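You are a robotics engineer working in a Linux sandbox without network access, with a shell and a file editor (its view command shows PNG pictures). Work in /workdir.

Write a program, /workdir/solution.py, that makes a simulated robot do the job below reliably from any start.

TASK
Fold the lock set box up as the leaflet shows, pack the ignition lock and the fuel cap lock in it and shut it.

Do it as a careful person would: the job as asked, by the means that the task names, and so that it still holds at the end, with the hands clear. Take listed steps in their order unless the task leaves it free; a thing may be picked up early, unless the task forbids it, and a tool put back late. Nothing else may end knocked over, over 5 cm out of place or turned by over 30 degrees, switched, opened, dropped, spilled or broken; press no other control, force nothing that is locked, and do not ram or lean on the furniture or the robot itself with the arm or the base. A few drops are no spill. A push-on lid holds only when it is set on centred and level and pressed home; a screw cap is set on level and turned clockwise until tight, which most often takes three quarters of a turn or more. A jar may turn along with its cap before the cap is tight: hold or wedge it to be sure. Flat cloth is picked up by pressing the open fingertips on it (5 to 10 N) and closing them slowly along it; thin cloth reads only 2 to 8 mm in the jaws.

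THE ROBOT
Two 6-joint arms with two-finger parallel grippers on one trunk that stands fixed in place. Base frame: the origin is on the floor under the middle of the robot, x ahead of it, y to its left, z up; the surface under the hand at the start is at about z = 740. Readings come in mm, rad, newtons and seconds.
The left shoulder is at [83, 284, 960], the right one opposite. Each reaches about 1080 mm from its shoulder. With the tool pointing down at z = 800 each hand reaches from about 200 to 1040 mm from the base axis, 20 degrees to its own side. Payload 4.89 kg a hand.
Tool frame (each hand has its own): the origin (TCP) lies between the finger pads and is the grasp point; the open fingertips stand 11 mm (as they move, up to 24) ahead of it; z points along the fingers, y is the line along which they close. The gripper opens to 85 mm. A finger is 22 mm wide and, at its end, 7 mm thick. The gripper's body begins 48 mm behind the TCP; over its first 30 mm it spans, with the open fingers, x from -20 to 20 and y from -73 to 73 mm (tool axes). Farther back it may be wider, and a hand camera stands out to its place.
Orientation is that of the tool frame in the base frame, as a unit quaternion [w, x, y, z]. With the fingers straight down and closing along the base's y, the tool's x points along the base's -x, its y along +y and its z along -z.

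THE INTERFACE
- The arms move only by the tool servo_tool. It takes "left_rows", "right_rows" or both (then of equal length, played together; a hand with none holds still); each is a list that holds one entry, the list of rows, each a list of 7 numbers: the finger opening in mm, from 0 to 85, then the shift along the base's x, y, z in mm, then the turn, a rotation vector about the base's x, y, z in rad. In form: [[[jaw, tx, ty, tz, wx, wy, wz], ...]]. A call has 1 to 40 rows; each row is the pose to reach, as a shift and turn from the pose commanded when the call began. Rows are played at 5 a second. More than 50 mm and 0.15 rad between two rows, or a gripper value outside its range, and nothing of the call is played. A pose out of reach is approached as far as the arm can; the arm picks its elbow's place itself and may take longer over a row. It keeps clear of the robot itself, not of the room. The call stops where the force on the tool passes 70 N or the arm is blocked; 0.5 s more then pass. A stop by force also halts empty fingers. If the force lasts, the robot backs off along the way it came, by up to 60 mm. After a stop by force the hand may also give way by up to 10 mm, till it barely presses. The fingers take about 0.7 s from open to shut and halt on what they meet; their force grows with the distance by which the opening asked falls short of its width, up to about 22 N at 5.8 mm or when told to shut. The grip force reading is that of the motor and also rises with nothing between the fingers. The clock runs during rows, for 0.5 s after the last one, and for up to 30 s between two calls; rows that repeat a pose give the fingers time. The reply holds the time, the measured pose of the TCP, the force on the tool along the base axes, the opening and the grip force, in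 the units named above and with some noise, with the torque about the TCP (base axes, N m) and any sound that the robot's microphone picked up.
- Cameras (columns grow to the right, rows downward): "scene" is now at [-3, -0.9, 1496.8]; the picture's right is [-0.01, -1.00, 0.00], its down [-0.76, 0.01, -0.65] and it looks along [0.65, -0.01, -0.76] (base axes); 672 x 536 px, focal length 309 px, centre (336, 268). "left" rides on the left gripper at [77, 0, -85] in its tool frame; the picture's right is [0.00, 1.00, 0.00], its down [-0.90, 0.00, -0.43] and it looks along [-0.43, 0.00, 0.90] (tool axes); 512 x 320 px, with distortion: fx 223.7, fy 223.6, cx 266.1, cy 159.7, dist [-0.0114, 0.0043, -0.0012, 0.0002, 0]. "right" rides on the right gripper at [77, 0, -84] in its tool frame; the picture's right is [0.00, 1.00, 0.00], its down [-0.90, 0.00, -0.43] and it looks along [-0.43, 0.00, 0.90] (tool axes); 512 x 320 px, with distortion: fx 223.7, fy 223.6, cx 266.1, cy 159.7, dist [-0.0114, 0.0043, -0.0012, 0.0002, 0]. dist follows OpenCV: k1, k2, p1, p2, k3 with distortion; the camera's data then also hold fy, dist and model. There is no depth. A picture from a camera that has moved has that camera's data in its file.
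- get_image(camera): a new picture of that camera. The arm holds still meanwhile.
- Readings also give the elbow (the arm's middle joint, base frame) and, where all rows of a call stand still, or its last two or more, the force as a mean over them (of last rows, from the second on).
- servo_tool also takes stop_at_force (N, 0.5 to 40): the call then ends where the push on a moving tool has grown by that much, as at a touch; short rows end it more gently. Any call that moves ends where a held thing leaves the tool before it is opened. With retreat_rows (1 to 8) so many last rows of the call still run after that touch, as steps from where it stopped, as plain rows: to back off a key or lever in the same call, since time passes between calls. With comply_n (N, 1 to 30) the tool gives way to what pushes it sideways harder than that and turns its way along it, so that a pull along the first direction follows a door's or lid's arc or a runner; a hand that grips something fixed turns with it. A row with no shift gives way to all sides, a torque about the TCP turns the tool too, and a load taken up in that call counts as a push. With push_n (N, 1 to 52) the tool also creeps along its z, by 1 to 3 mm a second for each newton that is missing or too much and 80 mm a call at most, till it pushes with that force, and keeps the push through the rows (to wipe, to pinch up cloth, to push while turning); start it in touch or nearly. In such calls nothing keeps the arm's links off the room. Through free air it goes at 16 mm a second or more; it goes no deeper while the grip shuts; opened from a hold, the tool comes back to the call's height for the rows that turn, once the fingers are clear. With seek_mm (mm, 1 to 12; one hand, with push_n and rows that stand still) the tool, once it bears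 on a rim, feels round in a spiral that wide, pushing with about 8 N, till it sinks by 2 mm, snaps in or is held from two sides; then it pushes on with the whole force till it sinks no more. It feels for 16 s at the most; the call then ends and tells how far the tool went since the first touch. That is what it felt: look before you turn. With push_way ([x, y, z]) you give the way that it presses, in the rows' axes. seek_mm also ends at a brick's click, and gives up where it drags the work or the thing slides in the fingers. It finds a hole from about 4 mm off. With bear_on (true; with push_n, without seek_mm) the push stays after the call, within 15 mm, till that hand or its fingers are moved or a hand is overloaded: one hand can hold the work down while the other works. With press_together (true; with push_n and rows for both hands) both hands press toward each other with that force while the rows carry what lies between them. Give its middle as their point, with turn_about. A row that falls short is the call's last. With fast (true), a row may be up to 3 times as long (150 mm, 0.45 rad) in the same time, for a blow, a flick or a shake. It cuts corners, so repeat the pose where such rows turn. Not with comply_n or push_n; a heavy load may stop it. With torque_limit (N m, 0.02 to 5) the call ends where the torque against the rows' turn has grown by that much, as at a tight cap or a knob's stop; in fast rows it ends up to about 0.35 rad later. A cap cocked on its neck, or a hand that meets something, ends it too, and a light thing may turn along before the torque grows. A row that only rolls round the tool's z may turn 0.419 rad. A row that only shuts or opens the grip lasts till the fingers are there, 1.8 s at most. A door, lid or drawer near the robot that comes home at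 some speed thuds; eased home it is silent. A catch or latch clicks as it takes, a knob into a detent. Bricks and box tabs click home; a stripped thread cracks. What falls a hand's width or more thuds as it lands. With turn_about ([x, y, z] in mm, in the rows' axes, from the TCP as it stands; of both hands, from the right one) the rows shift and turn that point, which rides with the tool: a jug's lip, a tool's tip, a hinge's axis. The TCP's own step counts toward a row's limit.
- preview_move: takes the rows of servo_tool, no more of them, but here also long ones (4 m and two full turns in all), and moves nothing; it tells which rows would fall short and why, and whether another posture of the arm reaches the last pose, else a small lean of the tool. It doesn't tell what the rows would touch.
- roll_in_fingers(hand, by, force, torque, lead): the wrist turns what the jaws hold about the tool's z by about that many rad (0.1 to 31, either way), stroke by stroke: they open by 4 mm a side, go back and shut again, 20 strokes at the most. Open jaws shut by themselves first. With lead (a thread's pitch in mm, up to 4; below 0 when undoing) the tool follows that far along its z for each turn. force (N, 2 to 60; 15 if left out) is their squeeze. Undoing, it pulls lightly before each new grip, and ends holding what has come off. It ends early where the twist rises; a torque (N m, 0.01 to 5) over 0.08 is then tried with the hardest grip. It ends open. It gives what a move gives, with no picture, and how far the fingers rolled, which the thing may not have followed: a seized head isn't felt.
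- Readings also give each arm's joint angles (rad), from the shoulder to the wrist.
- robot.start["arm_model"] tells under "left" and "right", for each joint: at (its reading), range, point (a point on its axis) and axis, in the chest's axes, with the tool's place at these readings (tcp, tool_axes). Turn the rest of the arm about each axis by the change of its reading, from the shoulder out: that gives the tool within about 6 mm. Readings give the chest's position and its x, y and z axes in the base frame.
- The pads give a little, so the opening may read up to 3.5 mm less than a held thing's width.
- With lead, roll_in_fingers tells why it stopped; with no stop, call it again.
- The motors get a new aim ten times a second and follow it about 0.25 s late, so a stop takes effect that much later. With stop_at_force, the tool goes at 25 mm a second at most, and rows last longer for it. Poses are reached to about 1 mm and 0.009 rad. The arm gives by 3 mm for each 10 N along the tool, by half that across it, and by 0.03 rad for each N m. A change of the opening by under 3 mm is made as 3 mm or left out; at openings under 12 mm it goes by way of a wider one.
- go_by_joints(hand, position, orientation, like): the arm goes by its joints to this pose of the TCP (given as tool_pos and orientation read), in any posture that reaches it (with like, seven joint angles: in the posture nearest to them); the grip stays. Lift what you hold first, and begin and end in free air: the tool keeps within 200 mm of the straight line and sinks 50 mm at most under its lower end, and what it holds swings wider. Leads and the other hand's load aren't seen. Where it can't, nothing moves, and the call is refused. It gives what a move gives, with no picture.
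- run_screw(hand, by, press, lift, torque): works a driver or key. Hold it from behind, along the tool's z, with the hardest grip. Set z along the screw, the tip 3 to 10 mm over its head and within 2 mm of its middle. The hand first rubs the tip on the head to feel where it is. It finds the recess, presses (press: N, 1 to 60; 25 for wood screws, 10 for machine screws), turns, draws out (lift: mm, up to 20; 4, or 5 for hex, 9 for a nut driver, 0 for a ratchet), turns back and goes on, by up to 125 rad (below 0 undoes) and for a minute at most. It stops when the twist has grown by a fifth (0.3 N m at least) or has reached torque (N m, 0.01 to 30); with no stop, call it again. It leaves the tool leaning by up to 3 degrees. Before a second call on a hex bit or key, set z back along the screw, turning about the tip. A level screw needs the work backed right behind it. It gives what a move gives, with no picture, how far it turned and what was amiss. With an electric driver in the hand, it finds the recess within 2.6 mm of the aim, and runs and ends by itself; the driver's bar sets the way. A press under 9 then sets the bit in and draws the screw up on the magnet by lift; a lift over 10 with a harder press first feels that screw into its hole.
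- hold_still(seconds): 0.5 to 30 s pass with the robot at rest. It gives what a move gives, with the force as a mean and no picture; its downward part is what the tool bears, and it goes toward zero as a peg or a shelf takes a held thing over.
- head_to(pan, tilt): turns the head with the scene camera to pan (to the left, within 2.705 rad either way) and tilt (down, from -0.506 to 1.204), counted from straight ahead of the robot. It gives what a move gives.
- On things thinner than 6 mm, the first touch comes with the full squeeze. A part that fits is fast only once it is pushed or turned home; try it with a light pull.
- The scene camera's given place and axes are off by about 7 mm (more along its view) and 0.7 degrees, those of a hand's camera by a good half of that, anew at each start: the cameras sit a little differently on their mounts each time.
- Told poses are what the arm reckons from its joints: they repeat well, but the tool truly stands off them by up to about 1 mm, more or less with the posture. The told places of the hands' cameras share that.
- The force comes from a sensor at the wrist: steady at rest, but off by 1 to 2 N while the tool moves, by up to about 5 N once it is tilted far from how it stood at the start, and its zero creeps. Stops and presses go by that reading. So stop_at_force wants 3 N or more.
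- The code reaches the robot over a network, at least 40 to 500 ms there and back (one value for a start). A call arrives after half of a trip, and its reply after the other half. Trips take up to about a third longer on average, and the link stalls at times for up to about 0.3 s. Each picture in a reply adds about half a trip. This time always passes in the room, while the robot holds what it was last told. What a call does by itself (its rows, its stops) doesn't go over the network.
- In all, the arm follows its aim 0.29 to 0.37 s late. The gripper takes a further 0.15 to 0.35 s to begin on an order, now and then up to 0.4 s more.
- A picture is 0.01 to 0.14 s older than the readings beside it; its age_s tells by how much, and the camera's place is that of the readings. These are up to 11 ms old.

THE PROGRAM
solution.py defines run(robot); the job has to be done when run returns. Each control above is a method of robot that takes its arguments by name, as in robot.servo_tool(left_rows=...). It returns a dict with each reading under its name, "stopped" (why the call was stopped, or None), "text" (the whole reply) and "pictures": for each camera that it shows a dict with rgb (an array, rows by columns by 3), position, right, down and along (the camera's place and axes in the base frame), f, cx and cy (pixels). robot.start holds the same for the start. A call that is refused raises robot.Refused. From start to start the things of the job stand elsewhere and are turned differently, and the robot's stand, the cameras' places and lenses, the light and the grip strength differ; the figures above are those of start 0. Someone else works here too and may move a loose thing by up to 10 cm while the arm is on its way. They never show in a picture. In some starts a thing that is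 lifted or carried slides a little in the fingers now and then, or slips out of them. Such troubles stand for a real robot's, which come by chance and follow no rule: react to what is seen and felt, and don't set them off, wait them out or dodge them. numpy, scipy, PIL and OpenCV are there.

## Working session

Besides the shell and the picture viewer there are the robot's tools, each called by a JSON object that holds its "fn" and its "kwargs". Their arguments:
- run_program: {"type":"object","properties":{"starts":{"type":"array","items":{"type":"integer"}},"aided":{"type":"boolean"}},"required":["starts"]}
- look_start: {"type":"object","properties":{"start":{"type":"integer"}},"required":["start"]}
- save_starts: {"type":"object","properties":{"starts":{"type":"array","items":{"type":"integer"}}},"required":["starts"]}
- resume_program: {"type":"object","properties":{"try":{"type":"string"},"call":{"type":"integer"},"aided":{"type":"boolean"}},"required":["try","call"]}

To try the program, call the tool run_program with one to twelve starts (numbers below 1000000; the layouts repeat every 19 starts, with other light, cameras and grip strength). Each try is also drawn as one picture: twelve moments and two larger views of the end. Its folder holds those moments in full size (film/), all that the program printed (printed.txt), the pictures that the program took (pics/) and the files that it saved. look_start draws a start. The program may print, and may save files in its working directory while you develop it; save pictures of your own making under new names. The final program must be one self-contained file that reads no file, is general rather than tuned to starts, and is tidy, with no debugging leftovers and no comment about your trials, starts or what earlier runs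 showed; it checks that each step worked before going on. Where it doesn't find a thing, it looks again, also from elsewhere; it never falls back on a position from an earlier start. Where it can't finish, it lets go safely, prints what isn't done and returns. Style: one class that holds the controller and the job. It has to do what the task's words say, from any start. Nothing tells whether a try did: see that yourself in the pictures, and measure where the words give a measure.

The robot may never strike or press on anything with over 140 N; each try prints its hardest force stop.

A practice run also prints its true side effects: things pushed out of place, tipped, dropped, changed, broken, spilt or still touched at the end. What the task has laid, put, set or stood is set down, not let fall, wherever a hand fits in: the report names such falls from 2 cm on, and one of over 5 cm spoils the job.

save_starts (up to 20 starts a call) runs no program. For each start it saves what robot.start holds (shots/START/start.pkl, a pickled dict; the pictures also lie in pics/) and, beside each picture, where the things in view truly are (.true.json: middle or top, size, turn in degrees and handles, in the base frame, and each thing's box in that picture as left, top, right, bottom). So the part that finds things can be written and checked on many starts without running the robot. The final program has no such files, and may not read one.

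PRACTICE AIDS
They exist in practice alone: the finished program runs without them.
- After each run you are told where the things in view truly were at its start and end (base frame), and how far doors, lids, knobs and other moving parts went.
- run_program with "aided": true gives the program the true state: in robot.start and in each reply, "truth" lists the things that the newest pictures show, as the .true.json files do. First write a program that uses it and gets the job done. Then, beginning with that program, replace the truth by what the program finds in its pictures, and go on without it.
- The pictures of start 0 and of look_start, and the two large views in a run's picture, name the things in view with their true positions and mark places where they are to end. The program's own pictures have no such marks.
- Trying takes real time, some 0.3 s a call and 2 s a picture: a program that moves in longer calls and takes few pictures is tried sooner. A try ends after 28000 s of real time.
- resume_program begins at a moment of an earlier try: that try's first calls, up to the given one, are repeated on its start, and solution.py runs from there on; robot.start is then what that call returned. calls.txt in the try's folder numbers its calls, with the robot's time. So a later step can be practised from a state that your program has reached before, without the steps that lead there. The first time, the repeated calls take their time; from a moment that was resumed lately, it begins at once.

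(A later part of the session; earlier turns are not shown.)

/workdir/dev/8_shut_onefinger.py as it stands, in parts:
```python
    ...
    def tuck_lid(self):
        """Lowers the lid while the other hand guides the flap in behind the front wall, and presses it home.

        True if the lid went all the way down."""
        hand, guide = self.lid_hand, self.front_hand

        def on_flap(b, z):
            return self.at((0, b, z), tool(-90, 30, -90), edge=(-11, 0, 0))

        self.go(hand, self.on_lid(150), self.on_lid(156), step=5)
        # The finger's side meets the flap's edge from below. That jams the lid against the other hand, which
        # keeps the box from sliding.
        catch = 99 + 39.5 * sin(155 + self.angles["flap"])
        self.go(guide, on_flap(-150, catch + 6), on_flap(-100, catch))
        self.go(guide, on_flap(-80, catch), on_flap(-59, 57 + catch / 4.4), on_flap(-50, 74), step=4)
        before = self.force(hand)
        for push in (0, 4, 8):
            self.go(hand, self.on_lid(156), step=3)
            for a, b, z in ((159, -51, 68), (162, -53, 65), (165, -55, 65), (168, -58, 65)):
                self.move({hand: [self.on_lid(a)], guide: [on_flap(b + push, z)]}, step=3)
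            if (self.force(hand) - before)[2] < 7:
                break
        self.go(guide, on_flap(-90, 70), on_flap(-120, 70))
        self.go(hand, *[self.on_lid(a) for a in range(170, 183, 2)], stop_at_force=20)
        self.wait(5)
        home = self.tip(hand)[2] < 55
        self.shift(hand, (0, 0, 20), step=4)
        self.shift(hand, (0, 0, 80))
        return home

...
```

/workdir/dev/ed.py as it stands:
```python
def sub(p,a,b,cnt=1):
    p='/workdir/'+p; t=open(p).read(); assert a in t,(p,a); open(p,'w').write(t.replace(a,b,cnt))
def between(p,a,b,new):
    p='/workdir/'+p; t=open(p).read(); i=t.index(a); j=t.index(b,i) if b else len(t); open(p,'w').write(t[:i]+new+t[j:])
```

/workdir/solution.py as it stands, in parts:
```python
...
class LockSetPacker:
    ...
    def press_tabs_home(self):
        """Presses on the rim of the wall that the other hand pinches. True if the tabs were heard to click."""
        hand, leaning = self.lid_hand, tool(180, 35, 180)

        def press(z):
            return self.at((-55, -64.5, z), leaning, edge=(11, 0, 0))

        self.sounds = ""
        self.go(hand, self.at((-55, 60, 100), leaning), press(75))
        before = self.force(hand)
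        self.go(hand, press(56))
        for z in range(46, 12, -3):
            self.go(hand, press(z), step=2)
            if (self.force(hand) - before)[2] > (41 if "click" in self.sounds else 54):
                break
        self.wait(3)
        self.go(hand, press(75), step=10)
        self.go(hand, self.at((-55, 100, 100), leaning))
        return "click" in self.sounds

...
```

```bash
cd /workdir && cat src/7_*.py src/8_*.py
```

```text
    # ------------------------------------------------------------------ handling the locks

    def see_locks(self, pic, near):
        """The locks round a point that lie wholly in a hand's picture, clear of its open fingers, by name."""
        grid = np.stack(np.meshgrid(*[np.arange(-190, 190, 1.25)] * 2, indexing="ij"), -1) + near
        top, box, pixels = self.top_view(pic, grid, 17)
        last_row = np.where(abs(pixels[..., 0] - pic["cx"]) < 58, 275, 182)
        clear = (top.max(-1) > 0) & (pixels[..., 1] < last_row) & (grid[..., 0] > self.table_edge + 5)
        mask = self.foreign(top, box) | ~clear
        # A ring round the cap's blue keyhole parts it from whatever it touches.
        for keyhole in self.blobs(clear & (top @ [-1.0, 0.0, 1.0] > 0.12 * top.sum(-1) + 15), grid, 70):
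            mask &= abs(np.linalg.norm(grid - keyhole["middle"], axis=-1) - 35) > 1.5
        labels = ndimage.label(ndimage.binary_opening(mask, iterations=2) | ~clear)[0]
        blobs = self.blobs((labels > 0) & ~np.isin(labels, labels[~clear]), grid, 1000)
        found = {}
        for blob in sorted(blobs, key=lambda blob: -np.linalg.norm(blob["middle"] - near)):
            if 45 < blob["length"] < 130:
                name = "ignition lock" if blob["length"] > 74 else "fuel cap lock"
                found[name] = dict(blob, name=name)
        return found

    def examine(self, near, names):
        """Looks down on a point with the nearer hand. Gives the nearest of these locks that it sees there."""
        hand = self.hand_for(near)
        for _ in range(3):
            seen = self.see_locks(self.look_down(hand, near, 270), near)
            lock = min((seen[name] for name in names if name in seen), default=None,
                       key=lambda lock: np.linalg.norm(lock["middle"] - near))
            if lock is None or np.linalg.norm(lock["middle"] - near) < 30:
                break
            near = lock["middle"]
        return lock and dict(lock, hand=hand)

    def find_lock(self, name, hints):
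        """Looks for a lock at the hinted places, where the head sees loose things, and all round the box."""
        for head in HEAD_POSES:
            self.map_table(self.look_round(*head))
            loose = sorted(self.loose, key=lambda blob: abs(blob["length"] - 2 * LOCKS[name]["radius"]))
            places = hints + [blob["middle"] for blob in loose]
            if head == HEAD_POSES[-1]:
                places += list(self.in_base([(a, b) for a in (-70, 150) for b in (-330, -130, 60, 250, 440)], self.box))
            for place in places:
                lock = self.examine(place, [name])
                if lock:
                    return lock
        raise RuntimeError(f"the {name} is nowhere to be seen")

    def room_at(self, points, lock):
        """How far points are from the box, the furniture and all loose things but this lock."""
        room = self.on_map(self.floor_room, points)
        for blob in self.loose:
            if np.linalg.norm(blob["middle"] - lock["middle"]) > 35:
                room = np.minimum(room, np.linalg.norm(points - blob["middle"], axis=-1) - blob["length"] / 2)
        return room

    @staticmethod
    def carrying_pose(lock, point, height, spin=0, jaw=0):
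        """The pose with the fingertips, were they shut on the lock, `height` over a point of the table."""
        matrix = turn(Z, spin) @ lock["axes"]
        tip = np.array([*point, TABLE_Z + height])
        return tip - matrix[:, 2] * finger_length(LOCKS[lock["name"]]["width"]), matrix, jaw

    def holds(self, hand):
        return self.aim[hand][2] == 0 and self.opening(hand) > 18

    def grasp(self, lock):
        """Takes hold of a lock that still lies where it was seen. True if it is then in the hand."""
        hand, middle, width = lock["hand"], lock["middle"], LOCKS[lock["name"]]["width"]
        if lock["name"] == "ignition lock" or lock["breadth"] < 46:
            lock["azimuth"] = 180 + wrap(lock["heading"], 180)
        else:
            lock["azimuth"] = max((180, 150, 210, 120, 240, 90, 270), key=lambda a: min(25, self.room_at(
                middle + np.outer([-1, 1], [-sin(a), cos(a)]) * (width / 2 + 18), lock).min()))
        lock["axes"] = self.reach_lean(hand, middle) @ tool(lock["azimuth"])

        def over(height, jaw):
            return self.carrying_pose(lock, middle, height, jaw=jaw)

        self.go(hand, over(115, 85), over(62, 85), over(62, 85), over(62, 85))
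        again = self.see_locks(self.picture(hand), middle).get(lock["name"])
        jaw = width + (14 if self.in_tray(lock) else 24)
        if again and np.linalg.norm(again["middle"] - middle) < 10:
            self.go(hand, over(62, jaw))
            if self.go(hand, over(8, jaw), step=5, stop_at_force=6):
                self.go(hand, over(8, 0))
                self.wait(0.5)
                if self.holds(hand):
                    return True
            self.shift(hand, jaw=jaw)
        self.go(hand, over(115, jaw))
        return False

    def carry(self, lock, goal, spin):
        """Carries a lock to over the goal, turning it by `spin`, no higher than what is in the way asks for."""
        start = np.array(self.in_base(self.tip(lock["hand"]), self.box))
        share = np.linspace(0, 1, int(max(np.linalg.norm(goal - start) / 25, abs(spin) / 7)) + 3)
        points = start + np.outer(share, goal - start)
        high = ndimage.binary_dilation(self.room_at(points, lock) < LOCKS[lock["name"]]["radius"] + 15)
        heights = np.where(high, 74 if self.angles else 56, 24)
        poses = [self.carrying_pose(lock, point, height, spin * t) for point, height, t in zip(points, heights, share)]
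        return self.go(lock["hand"], *poses, step=28, holding=True) and self.holds(lock["hand"])

    def lower(self, hand):
        """Lowers what the hand holds until it bears on something. Gives the height of the fingertips then."""
        for _ in range(3):
            height = self.tip(hand)[2]
            self.shift(hand, (0, 0, 3 - height), step=4, stop_at_force=4.5, holding=True)
            if not self.holds(hand) or self.tip(hand)[2] < 16 or self.tip(hand)[2] > height - 2:
                break
        return self.tip(hand)[2]

    def transfer(self, lock, goal, spin=0):
        """Takes a grasped lock to the goal and sets it down. False if it left the fingers or the place was taken."""
        hand = lock["hand"]
        arrived = self.carry(lock, goal, spin)
        if arrived and self.lower(hand) > 34 and self.holds(hand):
            arrived, lock["axes"] = False, self.aim[hand][1]
            if self.carry(lock, lock["middle"], -spin):
                self.lower(hand)
        elif not arrived and self.holds(hand):
            self.lower(hand)
        arrived = arrived and self.holds(hand)
        if self.holds(hand):
            self.release(hand)
        else:
            print(f"The {lock['name']} has slipped out of the fingers and has to be picked up again.")
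        self.go(hand, self.lifted(hand, 110))
        return arrived

    def park(self, blob, room):
        """Moves a lock to the nearest free spot that is out of the blank's way."""
        lock = self.examine(blob["middle"], LOCKS)
        if lock is None or np.linalg.norm(lock["middle"] - blob["middle"]) > 40:
            return
        shoulder = self.shoulders[lock["hand"]]
        spare = np.min([room - 45, self.room_at(MAP, lock) - 50, MAP[..., 0] - self.table_edge - 40,
                        860 - np.linalg.norm(MAP - shoulder, axis=-1), MAP[..., 1] * np.sign(shoulder[1])], axis=0)
        spare = np.minimum(spare - LOCKS[lock["name"]]["radius"], 0)
        spot = MAP.reshape(-1, 2)[np.argmax(20 * spare - np.linalg.norm(MAP - lock["middle"], axis=-1))]
        if self.grasp(lock):
            self.transfer(lock, spot)

    def in_tray(self, lock):
        axes, origin = self.box_axes(self.box)
        a, b = ((lock["points"] - origin[:2]) @ axes[:2, :2]).T
        return abs(a).max() < 97 and -68 < b.min() and b.max() < 72

    def place_in_tray(self, name, others):
        """The first of a lock's places in the tray that the other lock leaves free."""
        places = self.in_base(LOCKS[name]["places"], self.box)
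        room = [min([np.linalg.norm(other["points"] - place, axis=1).min() for other in others] + [33])
                for place in places]
        return places[np.argmax(room)]

    def pack_locks(self):
        """Goes on until both locks are seen in the tray. One that has slipped into it is set down properly if the
        fingers get round it."""
        settled = set()
        for _ in range(14):
            seen = {}
            for pic in sorted(self.inspect(), key=lambda pic: pic["name"] == self.front_hand):
                seen.update(self.see_locks(pic, self.in_base((0, 50), self.box)))
            inside = {name: lock for name, lock in seen.items() if self.in_tray(lock)}
            settled &= set(inside)
            name = next((name for name in LOCKS if name not in settled), None)
            if name is None:
                return
            lock = self.find_lock(name, [seen[name]["middle"]] if name in seen else [])
            goal = self.place_in_tray(name, [inside[other] for other in inside if other != name])
            if self.grasp(lock):
                azimuth = 180 + self.mirror * wrap(LOCKS[name]["azimuth"] - 180) + wrap(self.box[2], 180)
                if self.transfer(lock, goal, azimuth - lock["azimuth"]):
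                    settled.add(name)
            elif name in inside:
                settled.add(name)
        raise RuntimeError(f"the {name} could not be put in the tray")

    # ------------------------------------------------------------------ shutting the lid

    def raise_lid(self):
        """Lifts the flat lid by its flap, gets a finger under it and pushes it up and over the tray."""
        hand, flap = self.lid_hand, self.angles["flap"]

        def on_flap(a, jaw, out=22):
            b, z = 176 + out * cos(flap), out * sin(flap)
            point = (0, 69 + b * cos(a) - z * sin(a), 1.5 + b * sin(a) + z * cos(a))
            return self.at(point, tool(180, flap - 90 + a, -90))[:2] + (jaw,)

        self.go(hand, on_flap(0, 28, 100), on_flap(0, 28))
        self.go(hand, on_flap(0, 0))
        self.go(hand, *[on_flap(a, 0) for a in range(4, 61, 4)])
        self.wait(3)
        self.go(hand, *[on_flap(a, 0) for a in range(56, 27, -4)])
        self.go(hand, on_flap(28, 36))
        self.go(hand, on_flap(28, 36, 70))

        def under(a):
            radius = 176 + a / 45
            return self.at((0, 69 + radius * cos(a), 1.5 + radius * sin(a)), tool(-90, np.clip(75 - a, 0, 52), 90),
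                           edge=(11, 0, -25))

        low = tool(-90, 50, 90)
        self.go(hand, self.at((0, 310, 170), tool()), self.at((0, 310, 100), low), self.at((0, 280, 40), low))
        self.go(hand, under(14))
        self.go(hand, *[under(a) for a in range(18, 91, 3)])
        self.go(hand, *[self.at(self.lid_point(a, 104 + (a - 90) / 9), tool(-90), edge=(11, 0, 0))
                        for a in range(93, 136, 3)])
        self.go(hand, self.on_lid(135, 95))

    def right_lid(self):
        """Brings a lid that has sprung half open back over the tray. The back wall has to stand first,
        or the wings catch on the ears."""
        hand, low = self.lid_hand, tool(180, 50, 90)
        self.go(hand, self.at((0, 260, 200), tool()), self.at((0, 240, 60), low), self.at((0, 150, 14), low))
        self.go(hand, *[self.at((0, 71 + 42 * cos(a), 1.5 + 42 * sin(a)), low) for a in range(20, 91, 5)])
        self.go(hand, self.at((0, 72, 58), low), self.at(self.lid_point(133, 40), low), self.on_lid(143, 76), step=4)

    @staticmethod
    def lid_point(angle, radius):
        """A point on the lid's outer face when the back wall stands and the lid has turned by `angle` in all."""
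        return 0, 69 + radius * cos(angle) + 1.5 * sin(angle), 49.5 + radius * sin(angle) - 1.5 * cos(angle)

    def on_lid(self, angle, radius, jaw=0):
        """The pose with the tip of the finger nearer the flap on the lid."""
        return self.at(self.lid_point(angle, radius), tool(180, 20, 90), jaw, edge=(0, -jaw / 2, 0))

    def tuck_lid(self):
        """Lowers the lid while the other hand guides the flap in behind the front wall, and presses it home.

        One finger bears on the lid, and the other backs the box against the guide's push. True if the lid
        went all the way down."""
        hand, guide = self.lid_hand, self.front_hand

        def astride(angle, gap=0):
            return self.at((0, 70 + gap, 41), tool(180, 0.943 * (187.3 - angle), 90), 85, edge=(0, 42.5, 0))

        def on_flap(b, z):
            return self.at((0, b, z), tool(-90, 14, -90), edge=(-11, 0, 0))

        self.go(hand, *[self.on_lid(150, 76, jaw) for jaw in (0, 14, 28, 42, 54, 64, 72, 79, 85)], step=4)
        self.go(hand, astride(153, 10), astride(156), step=4)
        # The guide's side has to meet the flap's edge: a push on the flap's face would only lower the lid.
        catch = 93 + 39.5 * sin(155 + self.angles["flap"])
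        self.go(guide, on_flap(-150, catch + 10), on_flap(-100, catch))
        before = self.force(hand)
        self.go(guide, on_flap(-82, catch), on_flap(-60, 52 + catch / 4), on_flap(-51, 68), step=4)
        for push in (0, 4, 8):
            self.go(hand, astride(156), step=3)
            for a, b, z in ((159, -51, 65), (162, -53, 62), (165, -55, 61), (168, -58, 61)):
                self.move({hand: [astride(a)], guide: [on_flap(b + push, z)]}, step=3)
            if (self.force(hand) - before)[2] < 10:
                break
        self.go(guide, on_flap(-90, 70), on_flap(-120, 70))
        self.go(hand, *[astride(a) for a in range(170, 185, 2)], stop_at_force=20)
        self.wait(5)
        home = self.tip(hand, (0, -42.5, 0))[2] < 55
        self.shift(hand, (0, 6, 20), step=4)
        self.shift(hand, (0, 0, 80))
        return home

    def lid_is_down(self):
        """Looks across the box from low down, where a lid that has come up stands out against the table."""
        self.stand_aside(self.lid_hand)
        view = self.view_pose(self.front_hand, self.box[:2] + [30, 0], 200, lean=-35)
        pic = self.look_from({self.front_hand: view})[0]
        self.angles.update({"back": 90, "lid": 90, "flap": 90})
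        grid = np.stack(np.meshgrid(np.arange(-90, 135, 2), np.arange(-130, 130, 2), indexing="ij"), -1) + self.box[:2]
        top, box, _ = self.top_view(pic, grid, 50)
        return np.sum(self.is_card(top) & ~ndimage.binary_dilation(box, iterations=5)) < 60

    def shut_lid(self):
        holder, holding = self.front_hand, tool(180, 50, -90)
        for bring_over in (self.raise_lid, self.right_lid, self.right_lid):
            self.go(holder, self.at((-91.5, -35, 110), holding), self.at((-91.5, -35, 60), holding))
            self.go(holder, self.at((-91.5, -35, 44), holding), step=3)
            bring_over()
            self.go(holder, self.at((-91.5, -40, 60), holding), self.at((-91.5, -120, 90), holding),
                    self.at((-30, -260, 90), holding))
            home = self.tuck_lid()
            if self.lid_is_down() and home:
                return
            self.angles.update({"back": 50, "lid": 50, "flap": 27})
            pic = self.look_down(holder, self.in_base((0, -70), self.box), 310)
            self.box, agreement = self.fit_box([pic], self.box, ["tray"], windows=(30, 14, 7, 3, 2))
            if agreement < 0.4:
                break
        raise RuntimeError("the lid does not stay down")

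    # ------------------------------------------------------------------ the job

    def withdraw(self):
        """Sets down or lets go of what the hands hold, and takes them clear."""
        for hand in HANDS:
            if self.holds(hand):
                self.lower(hand)
            if 2 < self.opening(hand) < 70:
                self.release(hand)
        self.stand_aside()

    def run(self):
        steps = [("laying the blank out", self.lay_out_blank),
                 ("folding the sides up", self.fold_sides),
                 ("folding the ears in", self.fold_ears),
                 ("locking the front wall", self.fold_front),
                 ("folding the lid's wings and flap up", self.fold_lid_flaps),
                 ("packing the locks", self.pack_locks),
                 ("shutting the lid", self.shut_lid)]
        for k, (_, step) in enumerate(steps):
            try:
                step()
            except Exception as trouble:
                print(f"Stopped because {trouble}. Not done: " + ", ".join(name for name, _ in steps[k:]) + ".")
                break
        else:
            print("The box is folded, both locks are in it and its lid is shut.")
        try:
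            self.withdraw()
        except Exception as trouble:
            print(f"The hands could not be taken clear because {trouble}.")


def run(robot):
    LockSetPacker(robot).run()
```

```bash
cd /workdir && ls runs | tail -30 && ls runs/050* | head -30 && cat sm && cat dev/mont.py
```

```text
041_start5
042_start5
043_start5
044_start5
045_start5
046_start5
047_start5
048_start5
049_start1900
049_start1901
049_start1902
049_start1904
049_start1907
049_start1909
049_start1913
049_start1914
049_start1916
049_start1918
050_start147771
050_start190029
050_start21112
050_start285011
050_start383850
050_start44560
050_start475015
050_start596902
050_start65670
050_start684013
050_start783446
050_start950009
runs/050_start147771:
calls.txt
film
film.png
pics
printed.txt
solution.py

runs/050_start190029:
calls.txt
film
film.png
pics
printed.txt
solution.py

runs/050_start21112:
calls.txt
film
film.png
pics
printed.txt
solution.py

runs/050_start285011:
calls.txt
film
film.png
pics
printed.txt
#!/usr/bin/env python3
# sm RUNPREFIX : one-line summaries of dev logs
import sys,re,glob
for d in sorted(glob.glob('/workdir/runs/'+sys.argv[1]+'*')):
    try: L=open(d+'/log.txt').read().split('\n')
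    except Exception: continue
    fit=[float(re.search(r', ([\d.]+)\]',l[l.rindex('],'):]).group(1)) for l in L if '# fit_box' in l]
    ang=' '.join(l.split()[2] for l in L if '# measure_angle' in l)
    fm=max([max(abs(int(x)) for x in m.split()) for l in L for m in re.findall(r'f\[([-\d ]+)\]',l)])
    tuck=[l for l in L if ' tuck_lid' in l]
    tf=max([int(m.split()[2]) for l in tuck for m in re.findall(r' L\[[^\]]*\]f\[([^\]]*)\]',l)]+[0])
    fl=max([int(m) for l in tuck for m in re.findall(r'Fl=(\d+)',l)]+[0])
    n=lambda p: sum(p in l for l in L)
    print(d.split('/')[-1],'fit',min(fit),'ang',ang,'Fmax',fm,'tuck',len(tuck),tf,fl,'free',n('free_tabs'),'slides',n('# plan_slide'),'grasps',n(' grasp:')//5,'lost',n('left the tool'),'drift',n('DRIFT'),'short',n('short'),[l for l in L if l.startswith('time')], open(d+'/printed.txt').read().strip()[-200:].replace('The box is folded, both locks are in it and its lid is shut.','OK'))
import sys,glob,os,cv2,numpy as np
rows=[]
for d in sorted(glob.glob('/workdir/runs/'+sys.argv[1]+'*'),key=lambda d:int(d.split('start')[1])):
    P=sorted(glob.glob(d+'/pics/*.png'))
    hand=[p for p in P if 'scene' not in p]
    last=hand[-1]; side=last.split('_')[-1]
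    tray=[p for p in hand[-3:-1] if p.endswith(side)][0]
    a=cv2.imread(tray)[0:230,130:400]; b=cv2.imread(last)[0:230,130:400]
    F=sorted(glob.glob(d+'/film/*')); F=[f for f in F if 'scene' in f or True]
    t=np.hstack([a,b]); cv2.putText(t,d.split('start')[1],(4,16),0,.6,(0,255,255),2); rows.append(t)
while len(rows)%3: rows.append(rows[0]*0)
cv2.imwrite('/workdir/v/m.png',np.vstack([np.hstack(rows[i:i+3]) for i in range(0,len(rows),3)]))
```

```bash
cd /workdir && python3 - <<'E'
import sys; sys.path.insert(0,'dev')
from ed import *
import glob
for f in glob.glob('src/*.py'):
    s=open(f).read()
    if '(41 if "click"' in s: sub(f,'(41 if "click"','(47 if "click"'); print(f)
    if 'range(170, 185, 2)' in s: sub(f,'range(170, 185, 2)','range(170, 183, 2)'); print(f)
E
./mk final && diff solution.py dev/final_v1.py; awk 'length>120' solution.py
python3 -c "
import random
random.seed(7)
out=[]
for L in (1,2,4,7,14,16,18,0,3,8,11,15):
    n=random.randrange(2000,52000)*19+L; out.append(n)
print(out)"
```

```text
src/8_shut.py
src/6_fold.py
1292 solution.py
945c945
<             if (self.force(hand) - before)[2] > (47 if "click" in self.sounds else 54):
---
>             if (self.force(hand) - before)[2] > (41 if "click" in self.sounds else 54):
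1223c1223
<         self.go(hand, *[astride(a) for a in range(170, 183, 2)], stop_at_force=20)
---
>         self.go(hand, *[astride(a) for a in range(170, 185, 2)], stop_at_force=20)
[441219, 225836, 529629, 848528, 98130, 128209, 705279, 155192, 493338, 763675, 110230, 669860]
```

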